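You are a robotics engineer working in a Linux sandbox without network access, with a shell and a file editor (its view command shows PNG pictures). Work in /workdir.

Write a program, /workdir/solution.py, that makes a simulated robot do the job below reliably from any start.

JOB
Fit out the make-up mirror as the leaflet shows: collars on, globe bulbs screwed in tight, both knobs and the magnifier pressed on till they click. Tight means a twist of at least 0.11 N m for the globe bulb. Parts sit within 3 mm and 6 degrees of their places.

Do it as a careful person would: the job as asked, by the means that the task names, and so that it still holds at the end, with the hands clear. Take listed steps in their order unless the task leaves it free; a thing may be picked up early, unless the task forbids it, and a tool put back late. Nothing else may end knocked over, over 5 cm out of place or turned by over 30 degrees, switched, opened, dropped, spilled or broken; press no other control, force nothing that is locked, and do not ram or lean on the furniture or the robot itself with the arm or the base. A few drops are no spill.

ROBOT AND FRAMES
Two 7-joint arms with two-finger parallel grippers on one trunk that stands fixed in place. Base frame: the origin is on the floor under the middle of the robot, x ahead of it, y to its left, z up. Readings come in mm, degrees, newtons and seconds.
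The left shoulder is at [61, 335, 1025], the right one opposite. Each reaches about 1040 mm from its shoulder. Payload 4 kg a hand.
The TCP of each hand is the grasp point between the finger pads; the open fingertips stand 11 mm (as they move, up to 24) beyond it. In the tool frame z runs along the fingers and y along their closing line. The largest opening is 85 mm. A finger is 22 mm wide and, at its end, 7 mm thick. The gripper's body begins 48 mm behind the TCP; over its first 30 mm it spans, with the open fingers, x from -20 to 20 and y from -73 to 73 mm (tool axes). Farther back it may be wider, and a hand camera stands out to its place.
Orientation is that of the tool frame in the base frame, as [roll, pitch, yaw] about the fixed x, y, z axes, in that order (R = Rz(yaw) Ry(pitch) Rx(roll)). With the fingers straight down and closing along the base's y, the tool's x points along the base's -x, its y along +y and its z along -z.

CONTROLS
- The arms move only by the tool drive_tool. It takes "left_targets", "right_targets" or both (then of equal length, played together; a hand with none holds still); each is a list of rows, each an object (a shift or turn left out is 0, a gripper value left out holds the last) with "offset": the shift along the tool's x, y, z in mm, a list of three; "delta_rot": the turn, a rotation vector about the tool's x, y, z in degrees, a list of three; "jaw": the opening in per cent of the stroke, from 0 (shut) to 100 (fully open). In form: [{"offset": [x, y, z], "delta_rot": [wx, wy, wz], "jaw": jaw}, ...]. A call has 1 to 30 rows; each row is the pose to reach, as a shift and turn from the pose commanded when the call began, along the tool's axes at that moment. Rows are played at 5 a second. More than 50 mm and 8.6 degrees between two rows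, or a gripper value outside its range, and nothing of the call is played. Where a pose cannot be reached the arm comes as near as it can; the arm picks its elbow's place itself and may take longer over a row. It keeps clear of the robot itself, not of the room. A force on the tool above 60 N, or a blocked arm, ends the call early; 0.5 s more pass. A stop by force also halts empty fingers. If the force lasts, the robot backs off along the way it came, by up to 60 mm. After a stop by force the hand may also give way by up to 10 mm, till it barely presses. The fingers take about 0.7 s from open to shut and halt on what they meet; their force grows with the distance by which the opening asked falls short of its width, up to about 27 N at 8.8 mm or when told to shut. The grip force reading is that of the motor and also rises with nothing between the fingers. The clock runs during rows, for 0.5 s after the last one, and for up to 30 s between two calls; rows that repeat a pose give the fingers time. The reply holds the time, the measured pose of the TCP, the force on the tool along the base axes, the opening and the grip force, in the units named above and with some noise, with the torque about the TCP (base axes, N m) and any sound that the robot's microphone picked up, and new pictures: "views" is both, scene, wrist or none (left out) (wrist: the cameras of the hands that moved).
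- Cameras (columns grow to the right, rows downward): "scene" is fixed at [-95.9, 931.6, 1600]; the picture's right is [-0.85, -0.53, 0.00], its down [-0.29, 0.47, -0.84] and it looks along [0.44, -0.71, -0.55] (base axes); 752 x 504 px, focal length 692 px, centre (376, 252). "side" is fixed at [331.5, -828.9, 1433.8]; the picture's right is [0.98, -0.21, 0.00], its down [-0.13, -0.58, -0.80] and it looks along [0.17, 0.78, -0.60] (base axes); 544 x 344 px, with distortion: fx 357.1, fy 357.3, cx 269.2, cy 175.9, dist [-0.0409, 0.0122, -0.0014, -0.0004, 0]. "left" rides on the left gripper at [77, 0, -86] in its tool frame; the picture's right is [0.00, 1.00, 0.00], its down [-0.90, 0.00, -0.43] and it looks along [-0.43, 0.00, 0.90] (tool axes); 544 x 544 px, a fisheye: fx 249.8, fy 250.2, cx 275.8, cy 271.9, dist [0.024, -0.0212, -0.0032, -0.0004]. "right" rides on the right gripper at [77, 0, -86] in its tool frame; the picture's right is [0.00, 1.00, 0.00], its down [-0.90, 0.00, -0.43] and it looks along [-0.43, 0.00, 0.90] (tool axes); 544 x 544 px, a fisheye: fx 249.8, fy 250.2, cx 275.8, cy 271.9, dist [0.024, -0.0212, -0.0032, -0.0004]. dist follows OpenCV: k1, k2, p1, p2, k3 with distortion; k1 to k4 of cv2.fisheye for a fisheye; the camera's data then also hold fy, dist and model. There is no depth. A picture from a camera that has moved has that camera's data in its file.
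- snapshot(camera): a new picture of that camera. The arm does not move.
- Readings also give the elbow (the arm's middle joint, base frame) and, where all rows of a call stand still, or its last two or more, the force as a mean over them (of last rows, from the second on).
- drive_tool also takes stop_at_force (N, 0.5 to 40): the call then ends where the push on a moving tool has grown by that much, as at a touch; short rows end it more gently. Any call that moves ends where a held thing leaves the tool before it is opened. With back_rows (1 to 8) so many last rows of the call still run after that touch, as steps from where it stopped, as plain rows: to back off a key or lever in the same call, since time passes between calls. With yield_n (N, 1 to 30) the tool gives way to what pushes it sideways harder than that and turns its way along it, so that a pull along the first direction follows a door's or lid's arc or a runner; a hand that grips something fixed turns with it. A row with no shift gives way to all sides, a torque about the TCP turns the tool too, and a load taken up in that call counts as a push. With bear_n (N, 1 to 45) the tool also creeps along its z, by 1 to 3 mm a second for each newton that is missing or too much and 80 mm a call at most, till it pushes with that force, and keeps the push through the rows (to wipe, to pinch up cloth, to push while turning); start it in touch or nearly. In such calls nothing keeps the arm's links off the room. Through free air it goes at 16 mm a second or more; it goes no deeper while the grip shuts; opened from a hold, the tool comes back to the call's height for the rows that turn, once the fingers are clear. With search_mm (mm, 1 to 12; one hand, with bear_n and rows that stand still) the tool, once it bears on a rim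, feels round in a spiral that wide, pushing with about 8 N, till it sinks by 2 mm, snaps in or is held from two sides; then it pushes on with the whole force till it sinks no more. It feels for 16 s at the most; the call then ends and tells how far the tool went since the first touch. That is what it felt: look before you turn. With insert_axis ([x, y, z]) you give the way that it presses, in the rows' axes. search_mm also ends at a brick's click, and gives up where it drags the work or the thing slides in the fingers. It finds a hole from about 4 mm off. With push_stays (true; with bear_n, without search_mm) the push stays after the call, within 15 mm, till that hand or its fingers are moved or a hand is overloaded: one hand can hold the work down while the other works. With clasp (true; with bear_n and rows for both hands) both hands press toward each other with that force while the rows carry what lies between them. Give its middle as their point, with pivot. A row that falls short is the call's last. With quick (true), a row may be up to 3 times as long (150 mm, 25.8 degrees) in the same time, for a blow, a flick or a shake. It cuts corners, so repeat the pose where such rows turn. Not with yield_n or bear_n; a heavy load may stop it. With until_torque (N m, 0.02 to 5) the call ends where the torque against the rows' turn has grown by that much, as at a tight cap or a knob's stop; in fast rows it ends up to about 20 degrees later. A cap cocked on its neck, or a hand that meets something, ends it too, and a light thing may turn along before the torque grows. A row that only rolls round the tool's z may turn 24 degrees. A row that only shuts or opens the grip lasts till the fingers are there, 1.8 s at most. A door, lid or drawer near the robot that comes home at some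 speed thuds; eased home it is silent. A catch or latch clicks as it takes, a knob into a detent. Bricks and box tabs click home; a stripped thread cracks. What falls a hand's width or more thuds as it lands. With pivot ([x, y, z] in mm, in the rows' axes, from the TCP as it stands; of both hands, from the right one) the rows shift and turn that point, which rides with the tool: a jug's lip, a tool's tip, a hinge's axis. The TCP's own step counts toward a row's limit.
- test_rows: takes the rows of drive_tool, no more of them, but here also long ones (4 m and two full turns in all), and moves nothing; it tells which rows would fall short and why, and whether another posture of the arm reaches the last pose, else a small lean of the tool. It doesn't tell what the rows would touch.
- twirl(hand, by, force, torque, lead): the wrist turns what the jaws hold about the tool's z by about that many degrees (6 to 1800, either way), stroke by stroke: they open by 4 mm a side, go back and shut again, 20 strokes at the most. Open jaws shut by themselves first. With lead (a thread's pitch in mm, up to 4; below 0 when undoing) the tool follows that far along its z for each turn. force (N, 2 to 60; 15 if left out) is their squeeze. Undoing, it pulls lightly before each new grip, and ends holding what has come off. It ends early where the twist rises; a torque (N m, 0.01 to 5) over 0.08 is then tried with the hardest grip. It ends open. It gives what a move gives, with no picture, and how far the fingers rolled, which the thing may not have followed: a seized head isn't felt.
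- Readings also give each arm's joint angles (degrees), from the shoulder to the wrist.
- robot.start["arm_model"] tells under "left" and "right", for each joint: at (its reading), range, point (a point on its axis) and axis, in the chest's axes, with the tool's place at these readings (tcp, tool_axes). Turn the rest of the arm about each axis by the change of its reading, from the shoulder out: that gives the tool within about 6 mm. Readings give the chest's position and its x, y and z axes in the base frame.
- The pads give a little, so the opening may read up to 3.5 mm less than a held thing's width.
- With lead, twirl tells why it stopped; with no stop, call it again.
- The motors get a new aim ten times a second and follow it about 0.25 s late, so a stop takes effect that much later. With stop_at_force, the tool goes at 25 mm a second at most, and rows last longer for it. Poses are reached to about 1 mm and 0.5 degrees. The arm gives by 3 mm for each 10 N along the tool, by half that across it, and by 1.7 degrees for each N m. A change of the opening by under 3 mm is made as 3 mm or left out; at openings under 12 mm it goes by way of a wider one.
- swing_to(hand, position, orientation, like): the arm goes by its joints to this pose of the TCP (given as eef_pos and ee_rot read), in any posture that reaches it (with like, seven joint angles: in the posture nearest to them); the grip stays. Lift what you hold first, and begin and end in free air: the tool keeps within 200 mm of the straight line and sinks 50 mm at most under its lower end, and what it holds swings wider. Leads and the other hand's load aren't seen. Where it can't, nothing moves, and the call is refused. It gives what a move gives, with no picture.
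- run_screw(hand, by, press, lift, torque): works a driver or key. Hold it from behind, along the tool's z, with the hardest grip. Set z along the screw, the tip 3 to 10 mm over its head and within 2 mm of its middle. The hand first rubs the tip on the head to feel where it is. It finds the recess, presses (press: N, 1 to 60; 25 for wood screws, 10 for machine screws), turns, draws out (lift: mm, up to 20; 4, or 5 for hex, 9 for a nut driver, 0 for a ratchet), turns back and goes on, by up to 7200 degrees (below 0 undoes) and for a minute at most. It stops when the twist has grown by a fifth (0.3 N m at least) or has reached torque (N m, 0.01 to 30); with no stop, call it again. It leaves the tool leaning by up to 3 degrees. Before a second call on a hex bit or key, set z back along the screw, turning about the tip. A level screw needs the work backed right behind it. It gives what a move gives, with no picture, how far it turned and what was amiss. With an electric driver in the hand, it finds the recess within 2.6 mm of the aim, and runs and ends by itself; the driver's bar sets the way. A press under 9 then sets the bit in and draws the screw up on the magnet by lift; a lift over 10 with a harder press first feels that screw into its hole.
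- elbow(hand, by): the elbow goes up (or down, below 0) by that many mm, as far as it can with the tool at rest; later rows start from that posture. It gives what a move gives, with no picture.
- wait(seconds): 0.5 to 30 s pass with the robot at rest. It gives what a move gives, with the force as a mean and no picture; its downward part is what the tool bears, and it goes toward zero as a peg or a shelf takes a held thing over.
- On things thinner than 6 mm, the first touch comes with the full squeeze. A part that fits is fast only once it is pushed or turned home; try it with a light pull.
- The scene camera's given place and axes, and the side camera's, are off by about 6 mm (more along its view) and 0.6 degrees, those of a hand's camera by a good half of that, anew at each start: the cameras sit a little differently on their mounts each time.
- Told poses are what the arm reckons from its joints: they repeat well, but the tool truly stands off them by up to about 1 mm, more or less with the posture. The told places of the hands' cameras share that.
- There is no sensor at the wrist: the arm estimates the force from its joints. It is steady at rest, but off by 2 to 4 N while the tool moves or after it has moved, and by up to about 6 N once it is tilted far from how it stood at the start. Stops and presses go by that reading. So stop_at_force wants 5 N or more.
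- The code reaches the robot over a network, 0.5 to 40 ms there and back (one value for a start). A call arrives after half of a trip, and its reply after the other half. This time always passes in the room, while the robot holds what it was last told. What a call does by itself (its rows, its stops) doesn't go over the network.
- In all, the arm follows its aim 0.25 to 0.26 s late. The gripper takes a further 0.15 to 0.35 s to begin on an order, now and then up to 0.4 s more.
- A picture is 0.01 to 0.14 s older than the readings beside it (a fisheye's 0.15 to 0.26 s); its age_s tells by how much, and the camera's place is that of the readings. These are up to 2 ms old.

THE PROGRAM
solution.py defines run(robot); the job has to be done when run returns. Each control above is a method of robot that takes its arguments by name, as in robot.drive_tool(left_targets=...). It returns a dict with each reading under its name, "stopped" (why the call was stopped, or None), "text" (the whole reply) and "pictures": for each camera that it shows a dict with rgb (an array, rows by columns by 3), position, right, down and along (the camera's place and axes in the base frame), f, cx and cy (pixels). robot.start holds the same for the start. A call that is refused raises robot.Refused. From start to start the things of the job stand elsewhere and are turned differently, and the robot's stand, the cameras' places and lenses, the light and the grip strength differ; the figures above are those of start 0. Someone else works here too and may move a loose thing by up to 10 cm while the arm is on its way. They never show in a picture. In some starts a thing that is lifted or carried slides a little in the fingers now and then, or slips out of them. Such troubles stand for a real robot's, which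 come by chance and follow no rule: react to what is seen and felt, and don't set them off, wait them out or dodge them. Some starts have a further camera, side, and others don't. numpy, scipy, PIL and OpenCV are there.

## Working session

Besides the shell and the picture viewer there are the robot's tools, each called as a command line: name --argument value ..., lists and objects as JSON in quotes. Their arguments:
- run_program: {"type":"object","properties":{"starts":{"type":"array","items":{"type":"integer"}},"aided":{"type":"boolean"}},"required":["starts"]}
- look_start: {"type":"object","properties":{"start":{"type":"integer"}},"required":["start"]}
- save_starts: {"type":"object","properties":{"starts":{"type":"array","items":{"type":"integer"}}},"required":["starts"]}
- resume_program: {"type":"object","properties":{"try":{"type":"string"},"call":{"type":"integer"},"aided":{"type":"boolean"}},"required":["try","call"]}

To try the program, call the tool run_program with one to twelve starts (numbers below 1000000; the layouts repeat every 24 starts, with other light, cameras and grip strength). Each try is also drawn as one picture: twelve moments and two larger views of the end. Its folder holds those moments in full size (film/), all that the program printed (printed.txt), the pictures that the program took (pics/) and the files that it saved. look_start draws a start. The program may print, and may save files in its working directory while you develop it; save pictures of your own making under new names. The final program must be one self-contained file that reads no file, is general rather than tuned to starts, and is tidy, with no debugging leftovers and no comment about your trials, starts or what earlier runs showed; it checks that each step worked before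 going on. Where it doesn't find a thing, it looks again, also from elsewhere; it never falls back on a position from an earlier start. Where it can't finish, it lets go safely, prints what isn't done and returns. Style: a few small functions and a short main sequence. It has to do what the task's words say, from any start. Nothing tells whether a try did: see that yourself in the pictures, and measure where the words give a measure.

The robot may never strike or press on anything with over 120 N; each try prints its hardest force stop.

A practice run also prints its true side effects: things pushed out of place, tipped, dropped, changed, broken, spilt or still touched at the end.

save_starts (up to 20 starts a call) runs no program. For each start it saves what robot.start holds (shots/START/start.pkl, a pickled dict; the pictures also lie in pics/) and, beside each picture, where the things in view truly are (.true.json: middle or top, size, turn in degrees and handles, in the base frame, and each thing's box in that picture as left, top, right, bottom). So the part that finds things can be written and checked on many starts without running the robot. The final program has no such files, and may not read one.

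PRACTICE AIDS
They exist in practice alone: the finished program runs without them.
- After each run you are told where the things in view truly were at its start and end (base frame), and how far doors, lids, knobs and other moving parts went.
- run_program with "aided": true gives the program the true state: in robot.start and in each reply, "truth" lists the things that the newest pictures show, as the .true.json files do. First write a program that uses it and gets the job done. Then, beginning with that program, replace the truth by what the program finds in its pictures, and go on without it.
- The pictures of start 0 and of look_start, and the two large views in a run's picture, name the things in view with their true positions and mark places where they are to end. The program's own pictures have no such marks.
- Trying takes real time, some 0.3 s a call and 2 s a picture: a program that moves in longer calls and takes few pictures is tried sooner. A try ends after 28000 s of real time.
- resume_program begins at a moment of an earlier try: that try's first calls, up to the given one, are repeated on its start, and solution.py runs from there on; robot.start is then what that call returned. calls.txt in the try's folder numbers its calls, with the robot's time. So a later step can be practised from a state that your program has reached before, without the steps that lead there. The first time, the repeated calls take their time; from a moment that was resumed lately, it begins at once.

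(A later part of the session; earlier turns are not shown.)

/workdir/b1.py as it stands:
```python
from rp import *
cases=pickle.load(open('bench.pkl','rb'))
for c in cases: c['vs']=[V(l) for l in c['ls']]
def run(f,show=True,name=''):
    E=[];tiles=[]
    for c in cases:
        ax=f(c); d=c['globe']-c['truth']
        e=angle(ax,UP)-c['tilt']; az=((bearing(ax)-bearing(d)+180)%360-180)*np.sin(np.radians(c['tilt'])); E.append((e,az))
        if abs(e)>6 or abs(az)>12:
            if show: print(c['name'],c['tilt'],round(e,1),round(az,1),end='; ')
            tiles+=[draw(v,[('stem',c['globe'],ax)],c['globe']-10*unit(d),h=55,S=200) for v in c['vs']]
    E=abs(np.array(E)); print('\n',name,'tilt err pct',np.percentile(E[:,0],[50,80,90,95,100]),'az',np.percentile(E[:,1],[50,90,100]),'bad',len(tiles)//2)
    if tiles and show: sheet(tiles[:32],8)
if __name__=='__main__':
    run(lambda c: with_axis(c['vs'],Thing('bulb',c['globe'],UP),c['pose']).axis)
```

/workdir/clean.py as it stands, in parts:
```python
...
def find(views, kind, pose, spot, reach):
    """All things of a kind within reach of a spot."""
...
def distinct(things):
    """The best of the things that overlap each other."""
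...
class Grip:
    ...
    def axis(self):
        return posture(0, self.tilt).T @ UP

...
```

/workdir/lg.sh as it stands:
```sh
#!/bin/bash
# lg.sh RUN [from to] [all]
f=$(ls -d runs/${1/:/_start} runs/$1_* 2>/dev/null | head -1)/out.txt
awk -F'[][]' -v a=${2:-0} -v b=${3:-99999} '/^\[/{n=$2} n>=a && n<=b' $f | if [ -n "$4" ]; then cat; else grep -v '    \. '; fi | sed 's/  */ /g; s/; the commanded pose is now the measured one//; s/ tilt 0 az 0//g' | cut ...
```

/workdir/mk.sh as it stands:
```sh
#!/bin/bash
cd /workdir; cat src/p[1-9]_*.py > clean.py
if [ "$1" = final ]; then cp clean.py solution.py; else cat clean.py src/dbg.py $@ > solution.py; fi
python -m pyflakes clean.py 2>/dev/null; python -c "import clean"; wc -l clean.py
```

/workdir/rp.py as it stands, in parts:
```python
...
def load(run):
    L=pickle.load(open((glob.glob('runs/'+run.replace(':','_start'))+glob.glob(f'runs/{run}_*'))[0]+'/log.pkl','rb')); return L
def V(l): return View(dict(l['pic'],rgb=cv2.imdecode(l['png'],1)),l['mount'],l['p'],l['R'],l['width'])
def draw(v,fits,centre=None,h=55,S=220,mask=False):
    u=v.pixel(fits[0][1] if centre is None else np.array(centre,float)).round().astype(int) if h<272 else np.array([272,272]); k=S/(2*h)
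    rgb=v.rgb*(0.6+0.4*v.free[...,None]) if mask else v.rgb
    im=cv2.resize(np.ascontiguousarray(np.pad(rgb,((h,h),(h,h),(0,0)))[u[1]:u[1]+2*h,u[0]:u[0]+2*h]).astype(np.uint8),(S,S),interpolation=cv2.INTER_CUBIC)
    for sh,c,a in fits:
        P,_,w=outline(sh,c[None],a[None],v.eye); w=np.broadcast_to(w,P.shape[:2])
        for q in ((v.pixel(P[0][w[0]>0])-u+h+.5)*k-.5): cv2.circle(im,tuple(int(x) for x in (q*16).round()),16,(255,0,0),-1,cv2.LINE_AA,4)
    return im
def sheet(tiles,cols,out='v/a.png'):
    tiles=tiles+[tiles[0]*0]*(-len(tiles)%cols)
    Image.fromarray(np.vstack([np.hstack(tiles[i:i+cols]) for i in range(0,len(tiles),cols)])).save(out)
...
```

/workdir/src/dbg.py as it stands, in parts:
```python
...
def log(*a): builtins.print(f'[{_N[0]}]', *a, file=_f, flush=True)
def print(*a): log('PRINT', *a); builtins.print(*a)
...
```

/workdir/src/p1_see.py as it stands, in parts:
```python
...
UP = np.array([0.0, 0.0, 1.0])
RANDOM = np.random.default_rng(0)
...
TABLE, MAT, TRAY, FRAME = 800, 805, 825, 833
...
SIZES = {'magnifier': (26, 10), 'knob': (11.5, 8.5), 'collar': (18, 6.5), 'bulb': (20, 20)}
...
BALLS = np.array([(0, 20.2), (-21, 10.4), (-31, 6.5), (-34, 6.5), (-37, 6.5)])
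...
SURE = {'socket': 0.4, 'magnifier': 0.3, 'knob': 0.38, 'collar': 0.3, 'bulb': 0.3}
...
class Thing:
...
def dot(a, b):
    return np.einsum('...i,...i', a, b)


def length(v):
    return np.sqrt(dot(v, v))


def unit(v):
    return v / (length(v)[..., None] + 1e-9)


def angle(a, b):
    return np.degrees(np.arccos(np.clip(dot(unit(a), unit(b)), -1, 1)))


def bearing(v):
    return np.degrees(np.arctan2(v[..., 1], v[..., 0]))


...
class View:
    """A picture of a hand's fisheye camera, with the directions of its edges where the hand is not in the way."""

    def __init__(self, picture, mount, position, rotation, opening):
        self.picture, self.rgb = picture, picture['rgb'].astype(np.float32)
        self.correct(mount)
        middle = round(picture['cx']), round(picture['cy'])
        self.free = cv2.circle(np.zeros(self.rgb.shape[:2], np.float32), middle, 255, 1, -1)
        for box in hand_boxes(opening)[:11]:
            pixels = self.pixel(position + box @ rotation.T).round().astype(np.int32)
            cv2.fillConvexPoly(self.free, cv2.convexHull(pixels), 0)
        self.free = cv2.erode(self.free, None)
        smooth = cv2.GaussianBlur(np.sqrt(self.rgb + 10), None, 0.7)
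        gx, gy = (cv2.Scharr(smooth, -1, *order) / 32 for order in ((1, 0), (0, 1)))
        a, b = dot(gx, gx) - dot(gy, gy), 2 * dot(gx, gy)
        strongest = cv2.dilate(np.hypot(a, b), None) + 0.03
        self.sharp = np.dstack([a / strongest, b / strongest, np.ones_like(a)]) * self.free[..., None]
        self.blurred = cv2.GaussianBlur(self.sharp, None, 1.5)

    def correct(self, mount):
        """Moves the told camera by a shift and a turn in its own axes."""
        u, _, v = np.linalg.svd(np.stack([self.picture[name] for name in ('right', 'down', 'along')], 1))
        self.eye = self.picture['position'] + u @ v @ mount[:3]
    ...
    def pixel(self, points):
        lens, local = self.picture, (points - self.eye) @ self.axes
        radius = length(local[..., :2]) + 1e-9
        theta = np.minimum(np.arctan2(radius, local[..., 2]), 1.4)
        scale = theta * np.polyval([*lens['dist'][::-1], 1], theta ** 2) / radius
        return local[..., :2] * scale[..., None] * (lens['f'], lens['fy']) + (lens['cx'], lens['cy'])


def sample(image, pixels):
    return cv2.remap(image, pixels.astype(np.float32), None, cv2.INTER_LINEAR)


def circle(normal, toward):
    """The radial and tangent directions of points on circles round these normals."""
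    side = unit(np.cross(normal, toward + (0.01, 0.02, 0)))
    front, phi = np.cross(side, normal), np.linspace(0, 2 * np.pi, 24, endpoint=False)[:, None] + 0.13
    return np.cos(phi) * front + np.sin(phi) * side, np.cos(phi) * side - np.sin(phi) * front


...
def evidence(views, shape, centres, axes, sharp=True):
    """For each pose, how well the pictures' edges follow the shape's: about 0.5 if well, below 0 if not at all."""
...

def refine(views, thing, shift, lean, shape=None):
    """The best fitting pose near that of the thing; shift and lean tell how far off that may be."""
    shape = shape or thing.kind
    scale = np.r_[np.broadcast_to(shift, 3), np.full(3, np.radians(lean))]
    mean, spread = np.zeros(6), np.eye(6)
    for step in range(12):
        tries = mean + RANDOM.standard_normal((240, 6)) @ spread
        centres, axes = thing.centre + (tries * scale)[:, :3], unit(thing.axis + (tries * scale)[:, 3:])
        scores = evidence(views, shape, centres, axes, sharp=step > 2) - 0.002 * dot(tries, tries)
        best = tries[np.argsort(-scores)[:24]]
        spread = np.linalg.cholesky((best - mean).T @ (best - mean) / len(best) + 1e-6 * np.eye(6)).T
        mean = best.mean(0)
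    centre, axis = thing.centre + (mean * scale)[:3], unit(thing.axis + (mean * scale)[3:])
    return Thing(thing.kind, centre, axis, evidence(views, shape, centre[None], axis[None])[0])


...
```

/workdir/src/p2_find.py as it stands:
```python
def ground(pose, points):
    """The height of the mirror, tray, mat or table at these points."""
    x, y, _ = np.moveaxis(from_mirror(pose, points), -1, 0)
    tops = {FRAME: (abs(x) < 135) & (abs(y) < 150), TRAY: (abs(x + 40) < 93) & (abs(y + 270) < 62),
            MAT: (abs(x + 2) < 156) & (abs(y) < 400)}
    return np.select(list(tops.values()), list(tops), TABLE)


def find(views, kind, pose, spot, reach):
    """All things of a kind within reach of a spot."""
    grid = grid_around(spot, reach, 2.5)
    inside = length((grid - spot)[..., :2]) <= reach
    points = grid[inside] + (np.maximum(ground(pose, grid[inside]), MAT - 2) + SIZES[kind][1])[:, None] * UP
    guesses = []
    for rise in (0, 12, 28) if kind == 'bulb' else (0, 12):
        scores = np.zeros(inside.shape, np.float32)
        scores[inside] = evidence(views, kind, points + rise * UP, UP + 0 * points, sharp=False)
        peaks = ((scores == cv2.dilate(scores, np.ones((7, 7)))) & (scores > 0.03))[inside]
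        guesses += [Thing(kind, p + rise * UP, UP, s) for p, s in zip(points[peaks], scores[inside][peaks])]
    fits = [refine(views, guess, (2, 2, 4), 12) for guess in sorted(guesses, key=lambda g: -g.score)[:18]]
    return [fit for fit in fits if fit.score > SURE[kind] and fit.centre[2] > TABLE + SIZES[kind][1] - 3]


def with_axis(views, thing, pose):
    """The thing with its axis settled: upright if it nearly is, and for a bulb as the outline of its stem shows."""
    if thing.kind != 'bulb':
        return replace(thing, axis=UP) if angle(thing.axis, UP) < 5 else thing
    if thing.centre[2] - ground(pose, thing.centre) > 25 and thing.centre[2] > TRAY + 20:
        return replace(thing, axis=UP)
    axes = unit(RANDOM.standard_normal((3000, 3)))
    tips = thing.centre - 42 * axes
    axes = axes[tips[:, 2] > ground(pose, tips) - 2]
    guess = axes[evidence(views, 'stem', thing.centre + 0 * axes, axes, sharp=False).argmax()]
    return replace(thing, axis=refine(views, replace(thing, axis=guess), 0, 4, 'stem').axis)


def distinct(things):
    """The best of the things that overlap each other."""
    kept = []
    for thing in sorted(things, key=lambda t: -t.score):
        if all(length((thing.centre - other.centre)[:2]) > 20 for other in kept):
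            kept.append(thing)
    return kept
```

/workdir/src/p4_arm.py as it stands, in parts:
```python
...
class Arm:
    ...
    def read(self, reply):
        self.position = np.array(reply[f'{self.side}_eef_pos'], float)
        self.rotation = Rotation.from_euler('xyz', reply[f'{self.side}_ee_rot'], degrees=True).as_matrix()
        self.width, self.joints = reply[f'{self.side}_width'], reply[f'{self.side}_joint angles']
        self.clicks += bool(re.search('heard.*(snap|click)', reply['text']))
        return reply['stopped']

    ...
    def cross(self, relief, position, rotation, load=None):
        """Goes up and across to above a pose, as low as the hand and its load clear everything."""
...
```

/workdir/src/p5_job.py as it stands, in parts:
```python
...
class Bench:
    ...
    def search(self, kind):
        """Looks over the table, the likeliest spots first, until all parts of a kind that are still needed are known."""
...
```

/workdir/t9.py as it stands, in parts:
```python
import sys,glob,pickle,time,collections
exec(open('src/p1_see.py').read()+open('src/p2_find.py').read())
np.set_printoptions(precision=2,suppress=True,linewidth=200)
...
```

```bash
cd /workdir; W=260 ./lg.sh 016:1 413 508 all | grep -v '> ' | cut -c1-250 | awk 'NR<14 || NR>82'; grep -h -A0 'bear_n' runs/016_*/out.txt | sed 's/.*!!//' | cut -c1-260 | sort | uniq | head -20
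```

```text
[413] register [65] [725.4 -81.3 -0. ] moved [-0.3 -0.9 -0.1] n 5 
[414] . drive l 9 t 589.8 [811.2, 33.6, 939.3] w 52.1 F [-1.1 1.3 -2.7] Mz -0.66 q [ 48 62 40 49 2 48 -56]
[415] . drive l 2 t 590.7 [811.9, 33.3, 930.6] w 52.1 F [ 0.3 0.5 -4. ] Mz -0.27 q [ 48 62 40 50 2 46 -56]
[416] . drive l 2 t 591.6 [811.6, 34.0, 921.4] w 52.1 F [ 0.4 0.8 -5. ] Mz -0.42 q [ 48 62 40 50 2 45 -57]
[417] . drive l 20 {'stop_at_force': 10} t 596.1 [812.0, 34.1, 895.1] w 52.1 F [-0.1 0.4 -2.6] Mz -0.16 q [ 48 64 40 52 2 42 -58]
[418] . drive l 1 t 597.8 [811.8, 33.5, 894.9] w 39.5 F [-0.1 1.6 -2.7] Mz -0.29 q [ 48 64 40 52 2 42 -58]
[419] . drive l 14 {'until_torque': 0.45} t 602.3 [816.2, 45.3, 894.6] w 39.5 F [ 2.9 -2.5 -1.2] Mz 0.07 q [ -9 69 -54 52 20 40 45]
[420] . drive l 1 t 603.4 [815.1, 45.1, 894.9] w 52.1 F [-0.9 -1.9 -2.2] Mz -0.06 q [ -9 69 -54 53 20 40 46]
[421] . drive l 12 t 606.5 [811.9, 33.9, 894.7] w 52.1 F [-0.1 1.4 -4. ] Mz -0.38 q [ 48 64 39 51 3 43 -59]
[422] . drive l 2 t 607.4 [811.7, 32.9, 894.7] w 52.1 F [-0.8 0.4 -4.9] Mz -0.41 q [ 48 64 39 51 2 43 -59]
[423] . drive l 1 t 609.2 [811.4, 33.3, 895.2] w 39.5 F [-1. 1.1 -4.8] Mz -0.42 q [ 48 64 39 51 3 43 -59]
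[424] . drive l 14 {'until_torque': 0.45} t 612.9 [812.0, 41.5, 895.2] w 39.5 F [ 0.5 -0.2 -1.7] Mz 0.02 q [ 8 53 -19 72 16 13 2] !! stopped in row 10 (left hand): the torque grew by the amount asked
[425] . drive l 1 t 614.0 [812.0, 41.4, 895.0] w 52.4 F [ 0.3 -1.4 -3.4] Mz -0.03 q [ 8 53 -19 72 16 13 2]
[495] . drive l 1 t 750.0 [810.7, 33.1, 889.1] w 39.5 F [ 0.3 0.9 -3.9] Mz -0.35 q [ 51 66 49 53 -11 41 -52]
[496] . drive l 14 {'until_torque': 0.45} t 752.0 [810.5, 39.4, 889.2] w 39.5 F [-0.6 -1.8 -3.3] Mz -0.3 q [29 52 11 74 -5 11 -7] !! stopped in row 7 (left hand): the torque grew by the amount asked
[497] . drive l 1 t 753.1 [810.5, 39.3, 889.3] w 52.1 F [ 0.1 -2. -3.8] Mz -0.2 q [29 52 11 74 -5 11 -7]
[498] . drive l 5 t 754.7 [811.6, 33.8, 888.4] w 52.1 F [-0.5 1.1 -3.7] Mz -0.44 q [ 51 67 50 52 -12 42 -52]
[499] . drive l 1 t 756.3 [811.5, 33.5, 888.7] w 39.1 F [-0.1 0.8 -4.5] Mz -0.4 q [ 51 67 50 52 -12 42 -52]
[500] . drive l 14 {'until_torque': 0.45} t 757.5 [812.5, 35.2, 888.7] w 39.1 F [ 3.5 -0.7 -4.9] Mz -0.35 q [ 49 61 42 63 -12 28 -37] !! stopped in row 4 (left hand): the torque grew by the amount asked
[501] . drive l 1 t 758.6 [811.4, 35.0, 888.7] w 52.1 F [ 0.3 0.2 -3.9] Mz -0.4 q [ 49 61 42 63 -12 28 -37]
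[502] . drive l 2 t 759.5 [812.0, 33.6, 888.8] w 52.1 F [ 0.4 2.2 -4.7] Mz -0.66 q [ 51 67 50 52 -12 43 -51]
[503] . drive l 2 t 760.5 [812.0, 33.7, 887.6] w 52.1 F [-0.4 0.3 -4. ] Mz -0.35 q [ 52 67 51 53 -12 42 -52]
[504] . drive l 1 t 762.1 [811.9, 33.3, 888.0] w 39.5 F [-0.7 -0.6 -3.5] Mz -0.31 q [ 52 67 51 53 -12 42 -52]
[505] . drive l 14 {'until_torque': 0.45} t 763.1 [812.9, 34.6, 888.2] w 39.1 F [ 1.9 0.7 -4.2] Mz -0.49 q [ 51 65 47 57 -13 36 -45] !! stopped in row 3 (left hand): the torque grew by the amount asked
[506] . drive l 1 t 764.2 [811.8, 34.4, 888.2] w 51.1 F [ 1. 0.1 -3.8] Mz -0.22 q [ 51 65 47 58 -13 36 -45]
[507] . drive l 3 t 765.5 [812.0, 34.9, 933.5] w 51.1 F [ 0.3 0. -5.3] Mz -0.45 q [ 50 61 48 55 -12 40 -44]
[508] . drive l 1 t 766.6 [811.9, 34.9, 933.5] w 85.1 F [ 0.2 0.1 -5.3] Mz -0.46 q [ 50 61 48 55 -12 40 -44]
[508] < overview ([684.8 -44.4 966.1], R(lean 20 to -31 yaw -31))
 the left tool went since the first touch: [-0.2, 0.3, -4.0] heard: snap stopped in row 10 (left hand): it sank and bears again, or is held from two sides; the commanded pose is now the measured one
 the left tool went since the first touch: [-0.4, -0.2, -5.9] stopped in row 10 (left hand): it sank and bears again, or is held from two sides; the commanded pose is now the measured one
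 the left tool went since the first touch: [-0.8, 0.4, -1.1]
 the right tool went since the first touch: [-0.1, 1.4, -2.9] stopped in row 10 (right hand): it sank and bears again, or is held from two sides; the commanded pose is now the measured one
 the right tool went since the first touch: [-2.0, -2.3, -6.4] stopped in row 10 (right hand): it sank and bears again, or is held from two sides; the commanded pose is now the measured one
 the right tool went since the first touch: [-3.0, 3.3, -5.3]
 the right tool went since the first touch: [-4.4, -1.7, -5.2]
 the right tool went since the first touch: [-8.8, 9.4, -18.0] stopped in row 10 (right hand): it sank and bears again, or is held from two sides; the commanded pose is now the measured one
 the right tool went since the first touch: [0.3, -0.3, -1.1]
 the right tool went since the first touch: [0.3, 0.5, -2.8] stopped in row 10 (right hand): it sank and bears again, or is held from two sides; the commanded pose is now the measured one
--
```

```bash
cd /workdir; cat > z3.py <<'E'
import re,sys,glob,numpy as np
for f in sorted(glob.glob(f'runs/{sys.argv[1]}_*/out.txt')):
    L=open(f).read().split('\n'); print(f); cur=None
    for i,l in enumerate(L):
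        if '> tighten' in l:
            if cur: print('  ',len(cur),' '.join(cur))
            cur=[]
        if 'until_torque' in l:
            cur.append(re.search(r'Mz (\S+)',l)[1][:5].replace('0.','.')+('!' if '!!' in l else ''))
    if cur: print('  ',len(cur),' '.join(cur))
E
python z3.py 016
```

```text
runs/016_start0/out.txt
   14 .29 .39 .24 .17 .16 .14 .05 .37 .21 .04 .14 -.09! -.21! -.18!
   13 .29 -.07 .08 .07 .12 -.05 .13 .2 .17 .18 .13 .01! -.02!
   13 .15 .13 .15 .28 .2 .08 .16 .15 .02 .0 .19 -.09! .06!
   14 .05 .14 .17 .07 .11 .09 .0 .14 .1 -.04 .15 -.14! -.02! -.14!
   13 .07 .07 .08 .02 .0 .06 .04 -.05 -.05 .0 .02 -.17! -.03!
   13 .03 -.06 -.13 .05 .03 .13 .05 -.08 -.12 .02 .08 -.29! -.22!
runs/016_start1/out.txt
   19 .07 .02! .07 -.06! -.18! .04! -.09! -.11! -.17! -.1! -.21! .06! -.09! -.36! -.08! .05! -.3! -.35! -.49!
   13 -.04 .05 -.03! -.06 -.09 -.08 -.06 -.04 .05 .02 .11 -.44! -.29!
   13 -.03 -.05 .0 -.12 -.12 -.07 -.2 -.06 .03 -.07 -.1 -.22! -.33!
   14 -.19 -.2 -.17 -.16 -.14 -.1 -.19 -.15 -.15! -.12 -.1 -.4! -.37! -.31!
   13 -.15 .01 -.03 -.1 -.14 -.09 -.1 -.05 -.1 .0 .03 -.08! -.09!
   13 .02 .03 .01 .0 .0 -.03 -.02 .04 .0 -.09 -.02 -.08! -.16!
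runs/016_start14/out.txt
   14 .26 .44! .3 .38! .17 .18 .36 .25 .32 .02 .21 .08! .14! .01!
   13 .2 .15 .19 .08 .18 .19 .28 .2 .12 .15 .33 .07! .12!
   13 .21 .12 .11 .14 .15 .03 .32 .12 .32 .16 .12 .1! -.02!
   13 .11 .05 .06 .06 .19 .24 .18 .23 .13 .18 .13 .03! .07!
   13 .03 .06 .09 .1 .11 .05 .06 .08 .09 .12 .25 .1! .0!
   13 .11 .01 .14 -.04 -.01 .16 .05 .09 .09 .06 .06 -.1! -.27!
runs/016_start2/out.txt
   13 -.02 -.11 .04 -.15 -.29 .02 -.1 -.07 -.08 -.06 -.13 -.02! -.2!
   13 .01 -.14 -.09 -.08 -.31 -.02 -.05 -.26 -.1 .1 -.04 -.03! -.11!
   13 -.11 -.05 -.01 -.05 -.16 -.06 -.08 .0 -.09 -.08 .06 -.16! -.18!
   13 -.15 -.13 -.08 .0 .0 -.14 -.19 -.09 -.11 -.04 -.02 -.47! -.26!
   13 .03 -.11 -.12 -.12 -.02 -.04 -.02 -.19 -.15 -.05 .04 -.21! -.17!
   13 .06 -.06 -.12 -.03 -.09 -.13 -.06 -.13 .01 -.04 .11 -.28! -.21!
runs/016_start5/out.txt
   13 -.25 -.16 -.18 -.02 -.05 -.1 -.19 -.27 -.05 -.13 .0 -.07! -.18!
   13 -.07 -.07 .13 -.15 .03 -.06 -.18 -.07 .0 -.02 .02 -.04! .01!
   13 .01 .12 .03 .02 .04 .12 .06 -.07 .12 .04 .14 .03! -.06!
   13 .26 .08 .11 .03 .2 .27 .13 -.07 .28 .18 .37 .16! -.04!
   13 .23 .1 -.03 -.02 .27 .01 .17 .17 .06 .27 .22 .04! -.06!
runs/016_start8/out.txt
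   14 .18 .13 .21 .15 .4 .2 .18 .14 .18 .16 .33 .14! .22! -.02!
   13 .39 .47 .05 .09 .16 .38 .2 .34 .25 .22 .52! .06! .3!
   13 .27 .3 .14 .21 .22 .0 .24 .01 -.05 .27 .44 .06! .07!
   13 .03 .04 .2 .07 .08 .06 .02 .15 .01 .13 .11 .01! -.12!
   13 .22 .19 .12 .16 .12 .11 .15 .09 .08 .06 .08 -.01! .03!
```

```bash
cd /workdir; cp -r src src_v2; cat > b5.py <<'E'
from rp import *
import re,collections
out=collections.defaultdict(list)
for s in (0,1,2,5,8,14):
    L=load(f'016:{s}'); txt=open(f'runs/016_start{s}/out.txt').read()
    m=[t for l in L for t in l['truth'] or [] if 'mirror' in t['name']][0]['centre']; pose=np.array([m[0],m[1],0.])
    sc=[(int(a),np.array([float(x) for x in b.split()])) for a,b in re.findall(r'\[(\d+)\] > scan \[(.*?)\]',txt)]
    for n,spot in sc[::2]:
        ls=[l for l in L if l['n']>n][:2]; vs=[V(l) for l in ls]
        T=[t for l in ls for t in l['truth'] if 'bulb' in t['name']]
        for f in distinct(find(vs,'bulb',pose,spot,125)):
            real=any(abs(length(t['centre']-f.centre)-12)<6 for t in T)
            r=[]
            for v in vs:
                grey=np.log(cv2.GaussianBlur(v.rgb,None,0.7)+15).mean(2)
                rough=np.tanh(20*cv2.GaussianBlur(abs(grey-cv2.GaussianBlur(grey,None,2)),None,1))
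                rad=circle(unit(v.eye-f.centre),UP)[0]
                r.append(sample(rough,v.pixel(f.centre+np.vstack([6*rad,12*rad]))[None]).mean())
            out[real].append((f.score,np.mean(r),min(r),f.centre[2]))
for k in out:
    A=np.array(out[k]); print(k,len(A))
    for c in A.T: print('   ',(100*np.percentile(c,[0,5,25,50,75,95,100])).round())
print([tuple(np.round(x,2)) for x in out[False]])
E
time python b5.py
```

```text
False 70
    [30. 30. 31. 33. 35. 37. 40.]
    [ 3.  9. 80. 86. 90. 95. 98.]
    [ 1.  4. 74. 82. 87. 93. 96.]
    [81702. 81718. 82033. 84052. 84623. 85428. 86899.]
True 136
    [30. 33. 43. 52. 61. 68. 72.]
    [ 3.  4.  6.  8. 10. 20. 43.]
    [ 2.  3.  5.  7.  9. 16. 33.]
    [81863. 82018. 82517. 85348. 87895. 87980. 88659.]
[(np.float64(0.35), np.float64(0.95), np.float64(0.93), np.float64(818.27)), (np.float64(0.32), np.float64(0.21), np.float64(0.16), np.float64(825.93)), (np.float64(0.32), np.float64(0.83), np.float64(0.82), np.float64(817.02)), (np.float64(0.33), np.float64(0.84), np.float64(0.83), np.float64(820.19)), (np.float64(0.31), np.float64(0.79), np.float64(0.79), np.float64(817.25)), (np.float64(0.31), np.float64(0.95), np.float64(0.93), np.float64(845.8)), (np.float64(0.31), np.float64(0.95), np.float64(0.93), np.float64(846.68)), (np.float64(0.33), np.float64(0.8), np.float64(0.65), np.float64(818.94)), (np.float64(0.33), np.float64(0.84), np.float64(0.84), np.float64(844.43)), (np.float64(0.38), np.float64(0.78), np.float64(0.77), np.float64(833.9)), (np.float64(0.4), np.float64(0.83), np.float64(0.79), np.float64(841.53)), (np.float64(0.34), np.float64(0.78), np.float64(0.7), np.float64(847.67)), (np.float64(0.3), np.float64(0.13), np.float64(0.08), np.float64(868.8)), (np.float64(0.32), np.float64(0.24), np.float64(0.09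), np.float64(831.87)), (np.float64(0.31), np.float64(0.83), np.float64(0.78), np.float64(817.12)), (np.float64(0.32), np.float64(0.8), np.float64(0.79), np.float64(817.71)), (np.float64(0.3), np.float64(0.1), np.float64(0.09), np.float64(858.06)), (np.float64(0.36), np.float64(0.98), np.float64(0.96), np.float64(817.53)), (np.float64(0.32), np.float64(0.8), np.float64(0.73), np.float64(817.83)), (np.float64(0.31), np.float64(0.85), np.float64(0.82), np.float64(818.06)), (np.float64(0.36), np.float64(0.11), np.float64(0.06), np.float64(855.08)), (np.float64(0.34), np.float64(0.9), np.float64(0.88), np.float64(843.08)), (np.float64(0.32), np.float64(0.82), np.float64(0.82), np.float64(817.67)), (np.float64(0.31), np.float64(0.76), np.float64(0.73), np.float64(817.06)), (np.float64(0.37), np.float64(0.83), np.float64(0.76), np.float64(835.58)), (np.float64(0.32), np.float64(0.94), np.float64(0.92), np.float64(844.77)), (np.float64(0.33), np.float64(0.87), np.float64(0.78), np.float64(845.26)), (np.float64(0.32), np.float64(0.86), np.float64(0.78), np.float64(847.63)), (np.float64(0.31), np.float64(0.91), np.float64(0.89), np.float64(843.23)), (np.float64(0.31), np.float64(0.9), np.float64(0.84), np.float64(844.73)), (np.float64(0.32), np.float64(0.87), np.float64(0.85), np.float64(837.21)), (np.float64(0.31), np.float64(0.87), np.float64(0.79), np.float64(845.99)), (np.float64(0.32), np.float64(0.87), np.float64(0.84), np.float64(845.2)), (np.float64(0.31), np.float64(0.93), np.float64(0.93), np.float64(846.13)), (np.float64(0.31), np.float64(0.87), np.float64(0.85), np.float64(841.47)), (np.float64(0.33), np.float64(0.93), np.float64(0.93), np.float64(846.26)), (np.float64(0.32), np.float64(0.88), np.float64(0.87), np.float64(841.91)), (np.float64(0.36), np.float64(0.19),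 np.float64(0.04), np.float64(868.99)), (np.float64(0.3), np.float64(0.09), np.float64(0.04), np.float64(852.46)), (np.float64(0.31), np.float64(0.09), np.float64(0.04), np.float64(851.51)), (np.float64(0.36), np.float64(0.9), np.float64(0.88), np.float64(840.41)), (np.float64(0.35), np.float64(0.89), np.float64(0.87), np.float64(839.86)), (np.float64(0.32), np.float64(0.09), np.float64(0.04), np.float64(851.98)), (np.float64(0.37), np.float64(0.94), np.float64(0.93), np.float64(845.11)), (np.float64(0.32), np.float64(0.91), np.float64(0.88), np.float64(837.73)), (np.float64(0.32), np.float64(0.23), np.float64(0.17), np.float64(826.63)), (np.float64(0.3), np.float64(0.92), np.float64(0.9), np.float64(818.13)), (np.float64(0.37), np.float64(0.86), np.float64(0.8), np.float64(843.72)), (np.float64(0.34), np.float64(0.83), np.float64(0.78), np.float64(846.7)), (np.float64(0.34), np.float64(0.9), np.float64(0.87), np.float64(847.39)), (np.float64(0.34), np.float64(0.95), np.float64(0.93), np.float64(849.81)), (np.float64(0.31), np.float64(0.78), np.float64(0.62), np.float64(853.29)), (np.float64(0.37), np.float64(0.88), np.float64(0.86), np.float64(839.85)), (np.float64(0.38), np.float64(0.88), np.float64(0.86), np.float64(837.62)), (np.float64(0.35), np.float64(0.88), np.float64(0.86), np.float64(840.53)), (np.float64(0.36), np.float64(0.88), np.float64(0.86), np.float64(838.18)), (np.float64(0.36), np.float64(0.88), np.float64(0.87), np.float64(840.01)), (np.float64(0.38), np.float64(0.95), np.float64(0.93), np.float64(840.6)), (np.float64(0.37), np.float64(0.87), np.float64(0.86), np.float64(840.5)), (np.float64(0.36), np.float64(0.87), np.float64(0.86), np.float64(838.86)), (np.float64(0.34), np.float64(0.03), np.float64(0.01), np.float64(832.47)), (np.float64(0.35), np.float64(0.85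), np.float64(0.81), np.float64(820.61)), (np.float64(0.32), np.float64(0.83), np.float64(0.7), np.float64(820.23)), (np.float64(0.31), np.float64(0.81), np.float64(0.8), np.float64(817.03)), (np.float64(0.32), np.float64(0.87), np.float64(0.84), np.float64(820.0)), (np.float64(0.3), np.float64(0.83), np.float64(0.83), np.float64(818.46)), (np.float64(0.34), np.float64(0.82), np.float64(0.81), np.float64(818.86)), (np.float64(0.34), np.float64(0.87), np.float64(0.8), np.float64(848.11)), (np.float64(0.33), np.float64(0.94), np.float64(0.91), np.float64(847.78)), (np.float64(0.36), np.float64(0.08), np.float64(0.07), np.float64(851.92))]
real	1m22.718s
user	1m19.022s
sys	0m1.724s
```

```bash
cd /workdir; python - <<'E'
import re
p='src/p1_see.py'; s=open(p).read()
s=s.replace('''        self.blurred = cv2.GaussianBlur(self.sharp, None, 1.5)
''','''        self.blurred = cv2.GaussianBlur(self.sharp, None, 1.5)
        grey = 2 * np.log(smooth).mean(2)
        self.tint = 2 * np.log(smooth) - grey[..., None]
        self.rough = np.tanh(20 * cv2.GaussianBlur(abs(grey - cv2.GaussianBlur(grey, None, 2)), None, 1))
''')
s=s.replace('''    """A picture of a hand's fisheye camera, with the directions of its edges where the hand is not in the way."""''','''    """A picture of a hand's fisheye camera: its tints, its roughness and its edges, where the hand is not in the way."""''')
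s=s.replace('def refine(views, thing, shift, lean, shape=None):','def refine(views, thing, shift, lean):').replace('''    shape = shape or thing.kind
''','').replace('evidence(views, shape, centres, axes, sharp=step > 2)','evidence(views, thing.kind, centres, axes, sharp=step > 2)').replace('evidence(views, shape, centre[None], axis[None])','evidence(views, thing.kind, centre[None], axis[None])')
open(p,'w').write(s)
p='src/p2_find.py'; s=open(p).read()
a=s.index('def with_axis'); b=s.index('def distinct')
s=s[:a]+'''def stem_scores(views, globe, axes, sharp):
    """How well each axis suits a bulb: its stem has edges and the globe's tint, and its base is rough."""
    scores = evidence(views, 'stem', globe + 0 * axes, axes, sharp)
    for view in views:
        pale = np.exp(-(length(view.tint - inner(view, view.tint, globe[None], 10)) / 0.12) ** 2)
        for along, radius in BALLS[1:]:
            scores += inner(view, pale, globe + along * axes, 0.75 * radius) / (4 * len(views))
        if not sharp:
            scores += inner(view, pale * view.rough, globe - 34 * axes, 3) / len(views)
    return scores


def with_axis(views, thing, pose):
    """The thing with its axis settled: upright if it nearly is, and for a lying bulb as its stem shows."""
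    if thing.kind != 'bulb':
        return replace(thing, axis=UP) if angle(thing.axis, UP) < 5 else thing
    if thing.centre[2] > max(ground(pose, thing.centre) + 25, TRAY + 20):
        return replace(thing, axis=UP)
    axes = unit(RANDOM.standard_normal((3000, 3)))
    tips = thing.centre - 42 * axes
    axes = axes[tips[:, 2] > ground(pose, tips) - 6]
    axes = unit(axes[stem_scores(views, thing.centre, axes, False).argmax()] + RANDOM.normal(0, 0.07, (1500, 3)))
    return replace(thing, axis=unit(axes[np.argsort(stem_scores(views, thing.centre, axes, True))[-50:]].mean(0)))


'''+s[b:]
s=s.replace('''def find(views''','''def inner(view, image, centres, radius):
    """The mean of an image on a ring round each of some centres."""
    radial = circle(unit(view.eye - centres[0]), UP)[0][::3]
    return sample(image, view.pixel(centres[:, None] + radius * radial)).mean(1)


def is_real(views, thing):
    """Whether a fit is good and above the table. A globe also has to be smooth."""
    if thing.kind == 'bulb' and np.mean([inner(view, view.rough, thing.centre[None], 9) for view in views]) > 0.5:
        return False
    return thing.score > SURE[thing.kind] and thing.centre[2] > TABLE + SIZES[thing.kind][1] - 3


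def find(views''')
s=s.replace("return [fit for fit in fits if fit.score > SURE[kind] and fit.centre[2] > TABLE + SIZES[kind][1] - 3]","return [fit for fit in fits if is_real(views, fit)]")
open(p,'w').write(s)
E
./mk.sh; time python b1.py
```

```text
923 clean.pybash:  4164 Killed                     python b1.py

real	2m3.715s
user	0m7.281s
sys	0m53.017s
```

```bash
cd /workdir; python - <<'E'
s=open('b1.py').read()
s=s.replace("for c in cases: c['vs']=[V(l) for l in c['ls']]\n","").replace("        ax=f(c);","        c=dict(c,vs=[V(l) for l in c['ls']]); ax=f(c);")
open('b1.py','w').write(s)
E
time python b1.py
```

```text
011_start10 102 6.3 -1.6; 011_start14 103 9.5 6.0; 011_start5 103 8.8 4.3; 015_start0/58 77 12.1 6.6; 015_start0/60 77 6.9 -2.7; 015_start0/69 78 8.0 -3.0; 016_start0/66 77 11.9 8.8; 016_start0/68 77 6.6 -2.5; 016_start14/60 103 -1.4 -14.3; 016_start5/68 77 10.3 -0.1; 016_start5/87 103 10.1 0.2; 016_start5/101 103 8.6 3.2; 016_start5/108 103 10.1 4.1; 016_start5/113 103 13.9 2.4; 016_start5/133 102 -23.1 -59.7; 
  tilt err pct [ 1.8  3.5  6.5 10.  23.1] az [ 2.7  7.1 59.7] bad 15
real	0m35.343s
user	0m33.651s
sys	0m2.070s
```

View /workdir/v/a.png

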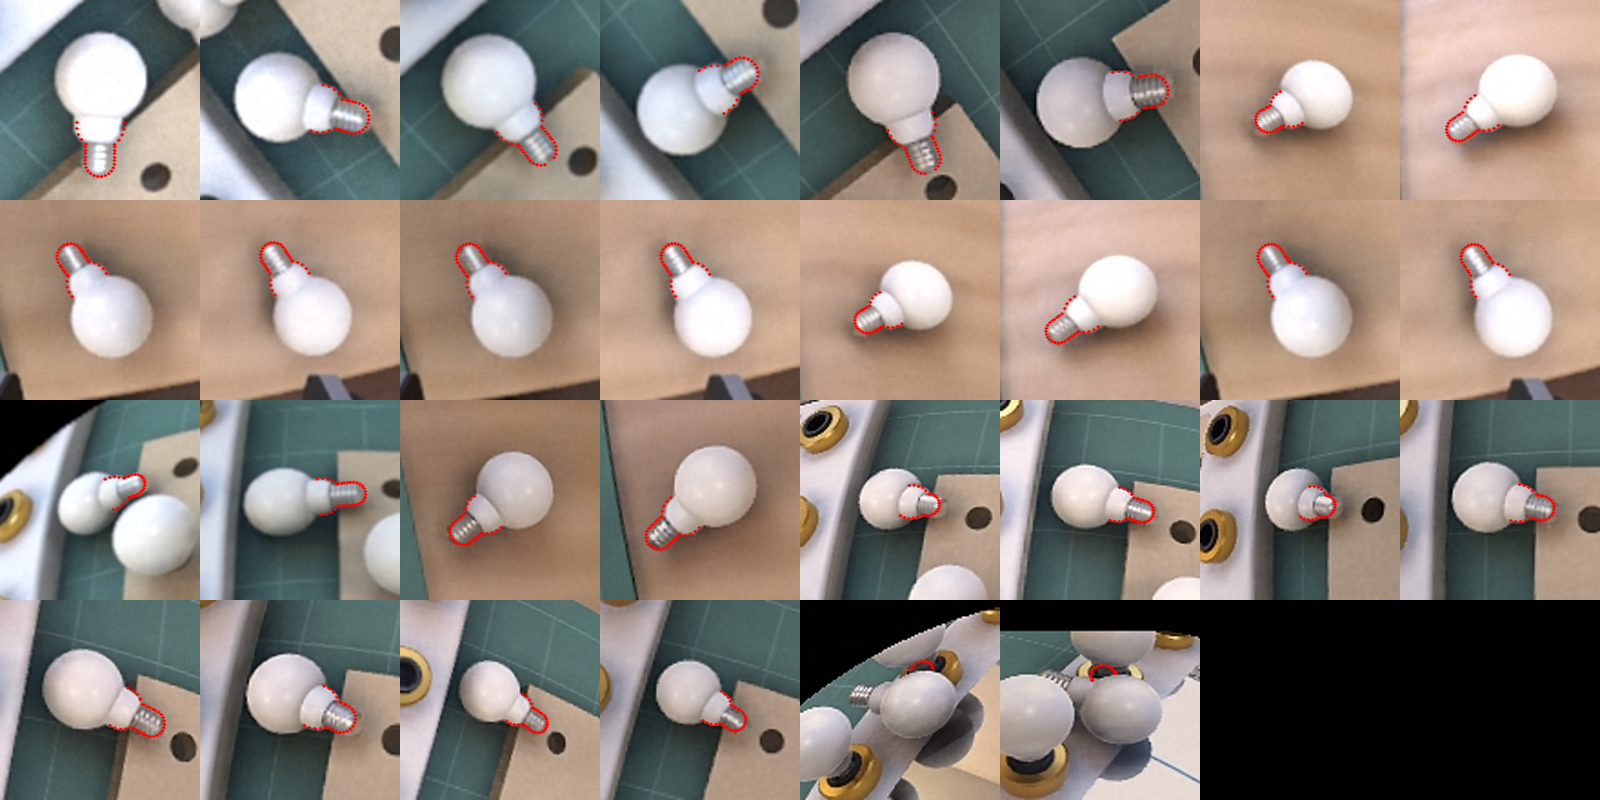

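```bash
cd /workdir; cat > b6.py <<'E'
from b1 import *
t=[]
for name in ['011_start10','011_start14','015_start0/69','011_start5']:
    c=[c for c in cases if c['name']==name][0]
    d=c['globe']-c['truth']; ax=np.r_[unit(d[:2])*np.sin(np.radians(c['tilt'])),np.cos(np.radians(c['tilt']))]
    for l in c['ls']: t.append(draw(V(l),[('stem',c['globe'],ax)],c['globe']-22*ax,h=32,S=400))
sheet(t,4)
E
python b6.py
```

```text
(no output)
```

View /workdir/v/a.png

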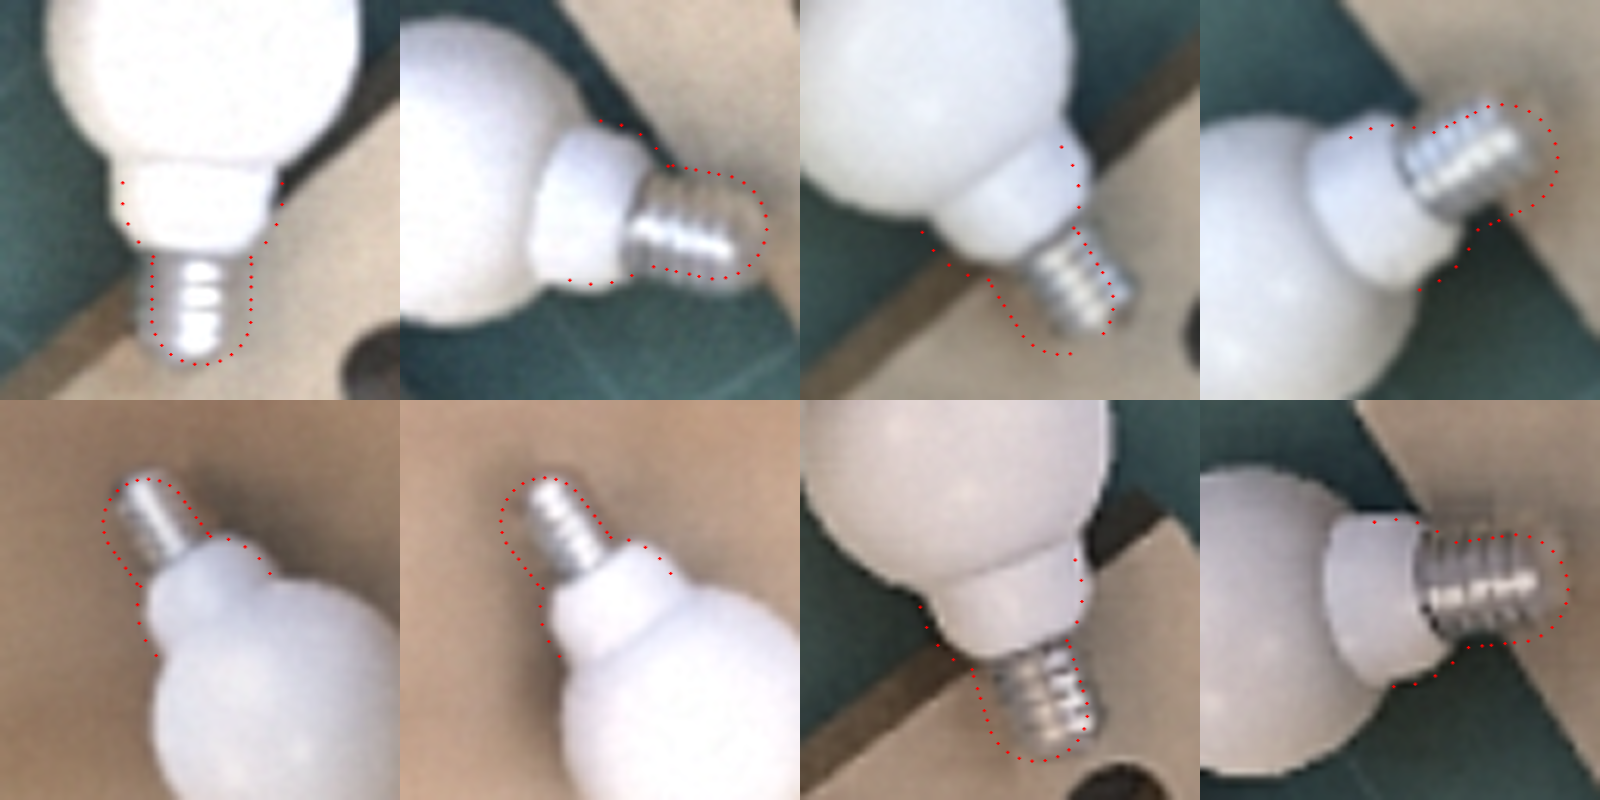

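```bash
cd /workdir; cat > b7.py <<'E'
from b1 import *
base=clean.outline
def mk(rings,cone,w=1):
    def f(shape,centres,axes,eye):
        if shape!='stem': return base(shape,centres,axes,eye)
        c,a=centres[:,None],axes[:,None]; sight=eye-c
        radial,tang=circle(a,sight)
        P=[];T=[];W=[]
        for al,r,lim in rings:
            p=c+al*a+r*radial; P.append(p);T.append(tang)
            W.append(dot(unit(radial-lim*a),unit(eye-p))>-0.05)
        side=unit(np.cross(a,sight))
        for (a0,r0),(a1,r1),n in cone:
            t=np.linspace(0.1,0.9,n)[:,None]
            for s in (1,-1):
                P.append(c+(a0+t*(a1-a0))*a+s*(r0+t*(r1-r0))*side); T.append(np.broadcast_to(unit((a1-a0)*a+s*(r1-r0)*side),P[-1].shape)); W.append(np.ones(P[-1].shape[:2],bool))
        P,T,W=map(np.hstack,(P,T,W)); rays=unit(P-eye)
        behind=(length(np.cross(rays,sight))<20)&(dot(P-c,rays)>0)
        return P,T,w*(W&~behind)
    return f
B0=clean.BALLS.copy()
variants={'cur':(base,B0),
 'short':(base,np.array([(0,20.2),(-21,10.2),(-31,6.3),(-33.5,6.3),(-36,6.3)])),
 'cone':(mk([(-28,8.2,0.3)],[((-18,11.2),(-28,8.3),6),((-29,6.5),(-41,6.5),6)],2),B0),
 'cone2':(mk([(-28,8.2,0.3),(-17,11.2,0.7)],[((-18,11.2),(-28,8.3),6),((-29,6.5),(-41,6.5),6)],2),B0),
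 'cone3':(mk([(-27,8.5,0.3),(-17,11.2,0.7),(-41.5,6,0.5)],[((-18,11.2),(-27,8.5),8),((-29,6.5),(-41,6.5),6)],3),B0),
}
E={k:[] for k in variants}
for c in cases:
    vs=[V(l) for l in c['ls']]; d=c['globe']-c['truth']
    for k,(o,B) in variants.items():
        clean.outline=o; clean.BALLS=B
        ax=with_axis(vs,Thing('bulb',c['globe'],UP),c['pose']).axis
        E[k].append((angle(ax,UP)-c['tilt'],((bearing(ax)-bearing(d)+180)%360-180)*np.sin(np.radians(c['tilt']))))
for k,e in E.items():
    e=np.array(e); print(k,'median',np.median(e[:,0]).round(1),np.percentile(abs(e[:,0]),[50,80,90,95,100]),'az',np.percentile(abs(e[:,1]),[50,90,100]))
E
time python b7.py
```

```text
cur median 1.7 [ 1.9  3.2  6.3  9.5 22.7] az [ 2.7  6.9 59.2]
short median 3.7 [ 3.8  5.4  7.7  8.5 22.3] az [ 2.9  7.  59.5]
cone median -0.4 [ 1.6  3.9  4.8  6.2 36.5] az [ 3.1  6.8 60.5]
cone2 median -0.1 [ 1.3  3.   4.6  5.5 48.2] az [  2.9   7.2 162.8]
cone3 median -0.8 [ 1.2  2.4  3.6  5.  47.9] az [  3.    6.8 162.4]
real	1m51.834s
user	1m51.978s
sys	0m1.480s
```

```bash
cd /workdir; cat > b7.py <<'E'
from b1 import *
base=clean.outline
def mk(rings,w=3,lim=0.5,prof=((-28,-27,-17),(6.5,8.5,11.2))):
    def f(shape,centres,axes,eye):
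        if shape!='stem': return base(shape,centres,axes,eye)
        centres,axes=centres[:,None],axes[:,None]; sight=eye-centres
        radial,tangents=circle(axes,sight)
        along=np.linspace(-41,-18,24)[:,None]
        flank=np.interp(along,*prof)*np.resize((1,-1),(24,1))*unit(np.cross(axes,sight))
        points=np.hstack([a*axes+r*radial for a,r in rings]+[along*axes+flank])
        facing=dot(radial-lim*axes,sight)>0
        rays=unit(points-sight)
        hidden=(length(np.cross(rays,sight))<20)&(dot(points,rays)>0)
        n=len(rings)
        return centres+points,np.hstack([tangents]*n+[axes+0*flank]),w*(np.hstack([facing]*n+[facing|True])&~hidden)
    return f
R3=[(-17,11.2),(-27,8.5),(-41.5,6)]
variants={'a':mk(R3),'w5':mk(R3,5),'w2':mk(R3,2),'two':mk(R3[:2]),'27.5':mk([(-17,11.2),(-27.5,8.4),(-41.5,6)]),'base':mk([(-17,11.2),(-27,8.5),(-27.5,6.5),(-41.5,6)],4)}
E={k:[] for k in variants}
for c in cases:
    vs=[V(l) for l in c['ls']]; d=c['globe']-c['truth']
    for k,o in variants.items():
        clean.outline=o
        ax=with_axis(vs,Thing('bulb',c['globe'],UP),c['pose']).axis
        E[k].append((angle(ax,UP)-c['tilt'],((bearing(ax)-bearing(d)+180)%360-180)*np.sin(np.radians(c['tilt']))))
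for k,e in E.items():
    e=np.array(e); print(k,'median',np.median(e[:,0]).round(1),np.percentile(abs(e[:,0]),[50,80,90,95,100]),'az',np.percentile(abs(e[:,1]),[50,90,100]),[c['name'] for c,x in zip(cases,e) if abs(x[0])>8 or abs(x[1])>14])
E
time python b7.py
```

```text
a median -1.5 [ 1.5  2.8  3.9  6.3 54. ] az [  3.    7.6 174.4] ['016_start14/60', '016_start14/73', '016_start14/90', '016_start5/133', '016_start5/135', '016_start5/212']
w5 median -1.6 [ 1.8  3.   4.2 48.5 84.3] az [  3.1   8.3 175.4] ['016_start14/60', '016_start14/73', '016_start14/90', '016_start14/90', '016_start5/133', '016_start5/135', '016_start5/177', '016_start5/212', '016_start5/214', '016_start8/56']
w2 median -1.3 [ 1.6  3.4  7.  26.4 61.9] az [  2.9   7.7 162.9] ['011_start10', '015_start0/58', '016_start0/66', '016_start14/60', '016_start14/62', '016_start14/73', '016_start14/90', '016_start5/108', '016_start5/133', '016_start5/212', '016_start5/214']
two median -1.4 [ 1.7  3.2  4.3 26.4 85.8] az [  3.    8.1 171. ] ['016_start14/60', '016_start14/64', '016_start14/73', '016_start14/90', '016_start5/133', '016_start5/135', '016_start5/177', '016_start5/212', '016_start8/74']
27.5 median -1.0 [ 1.2  2.5  3.9  7.8 53.9] az [  3.    7.5 172. ] ['016_start14/60', '016_start14/73', '016_start14/90', '016_start5/133', '016_start5/177', '016_start5/212', '016_start8/58']
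base median -0.8 [ 1.1  2.3  3.3 28.5 83.8] az [  3.    7.9 170.8] ['016_start14/60', '016_start14/73', '016_start14/90', '016_start14/90', '016_start5/87', '016_start5/133', '016_start5/135', '016_start5/177', '016_start5/212']
real	2m13.536s
user	2m13.556s
sys	0m2.095s
```

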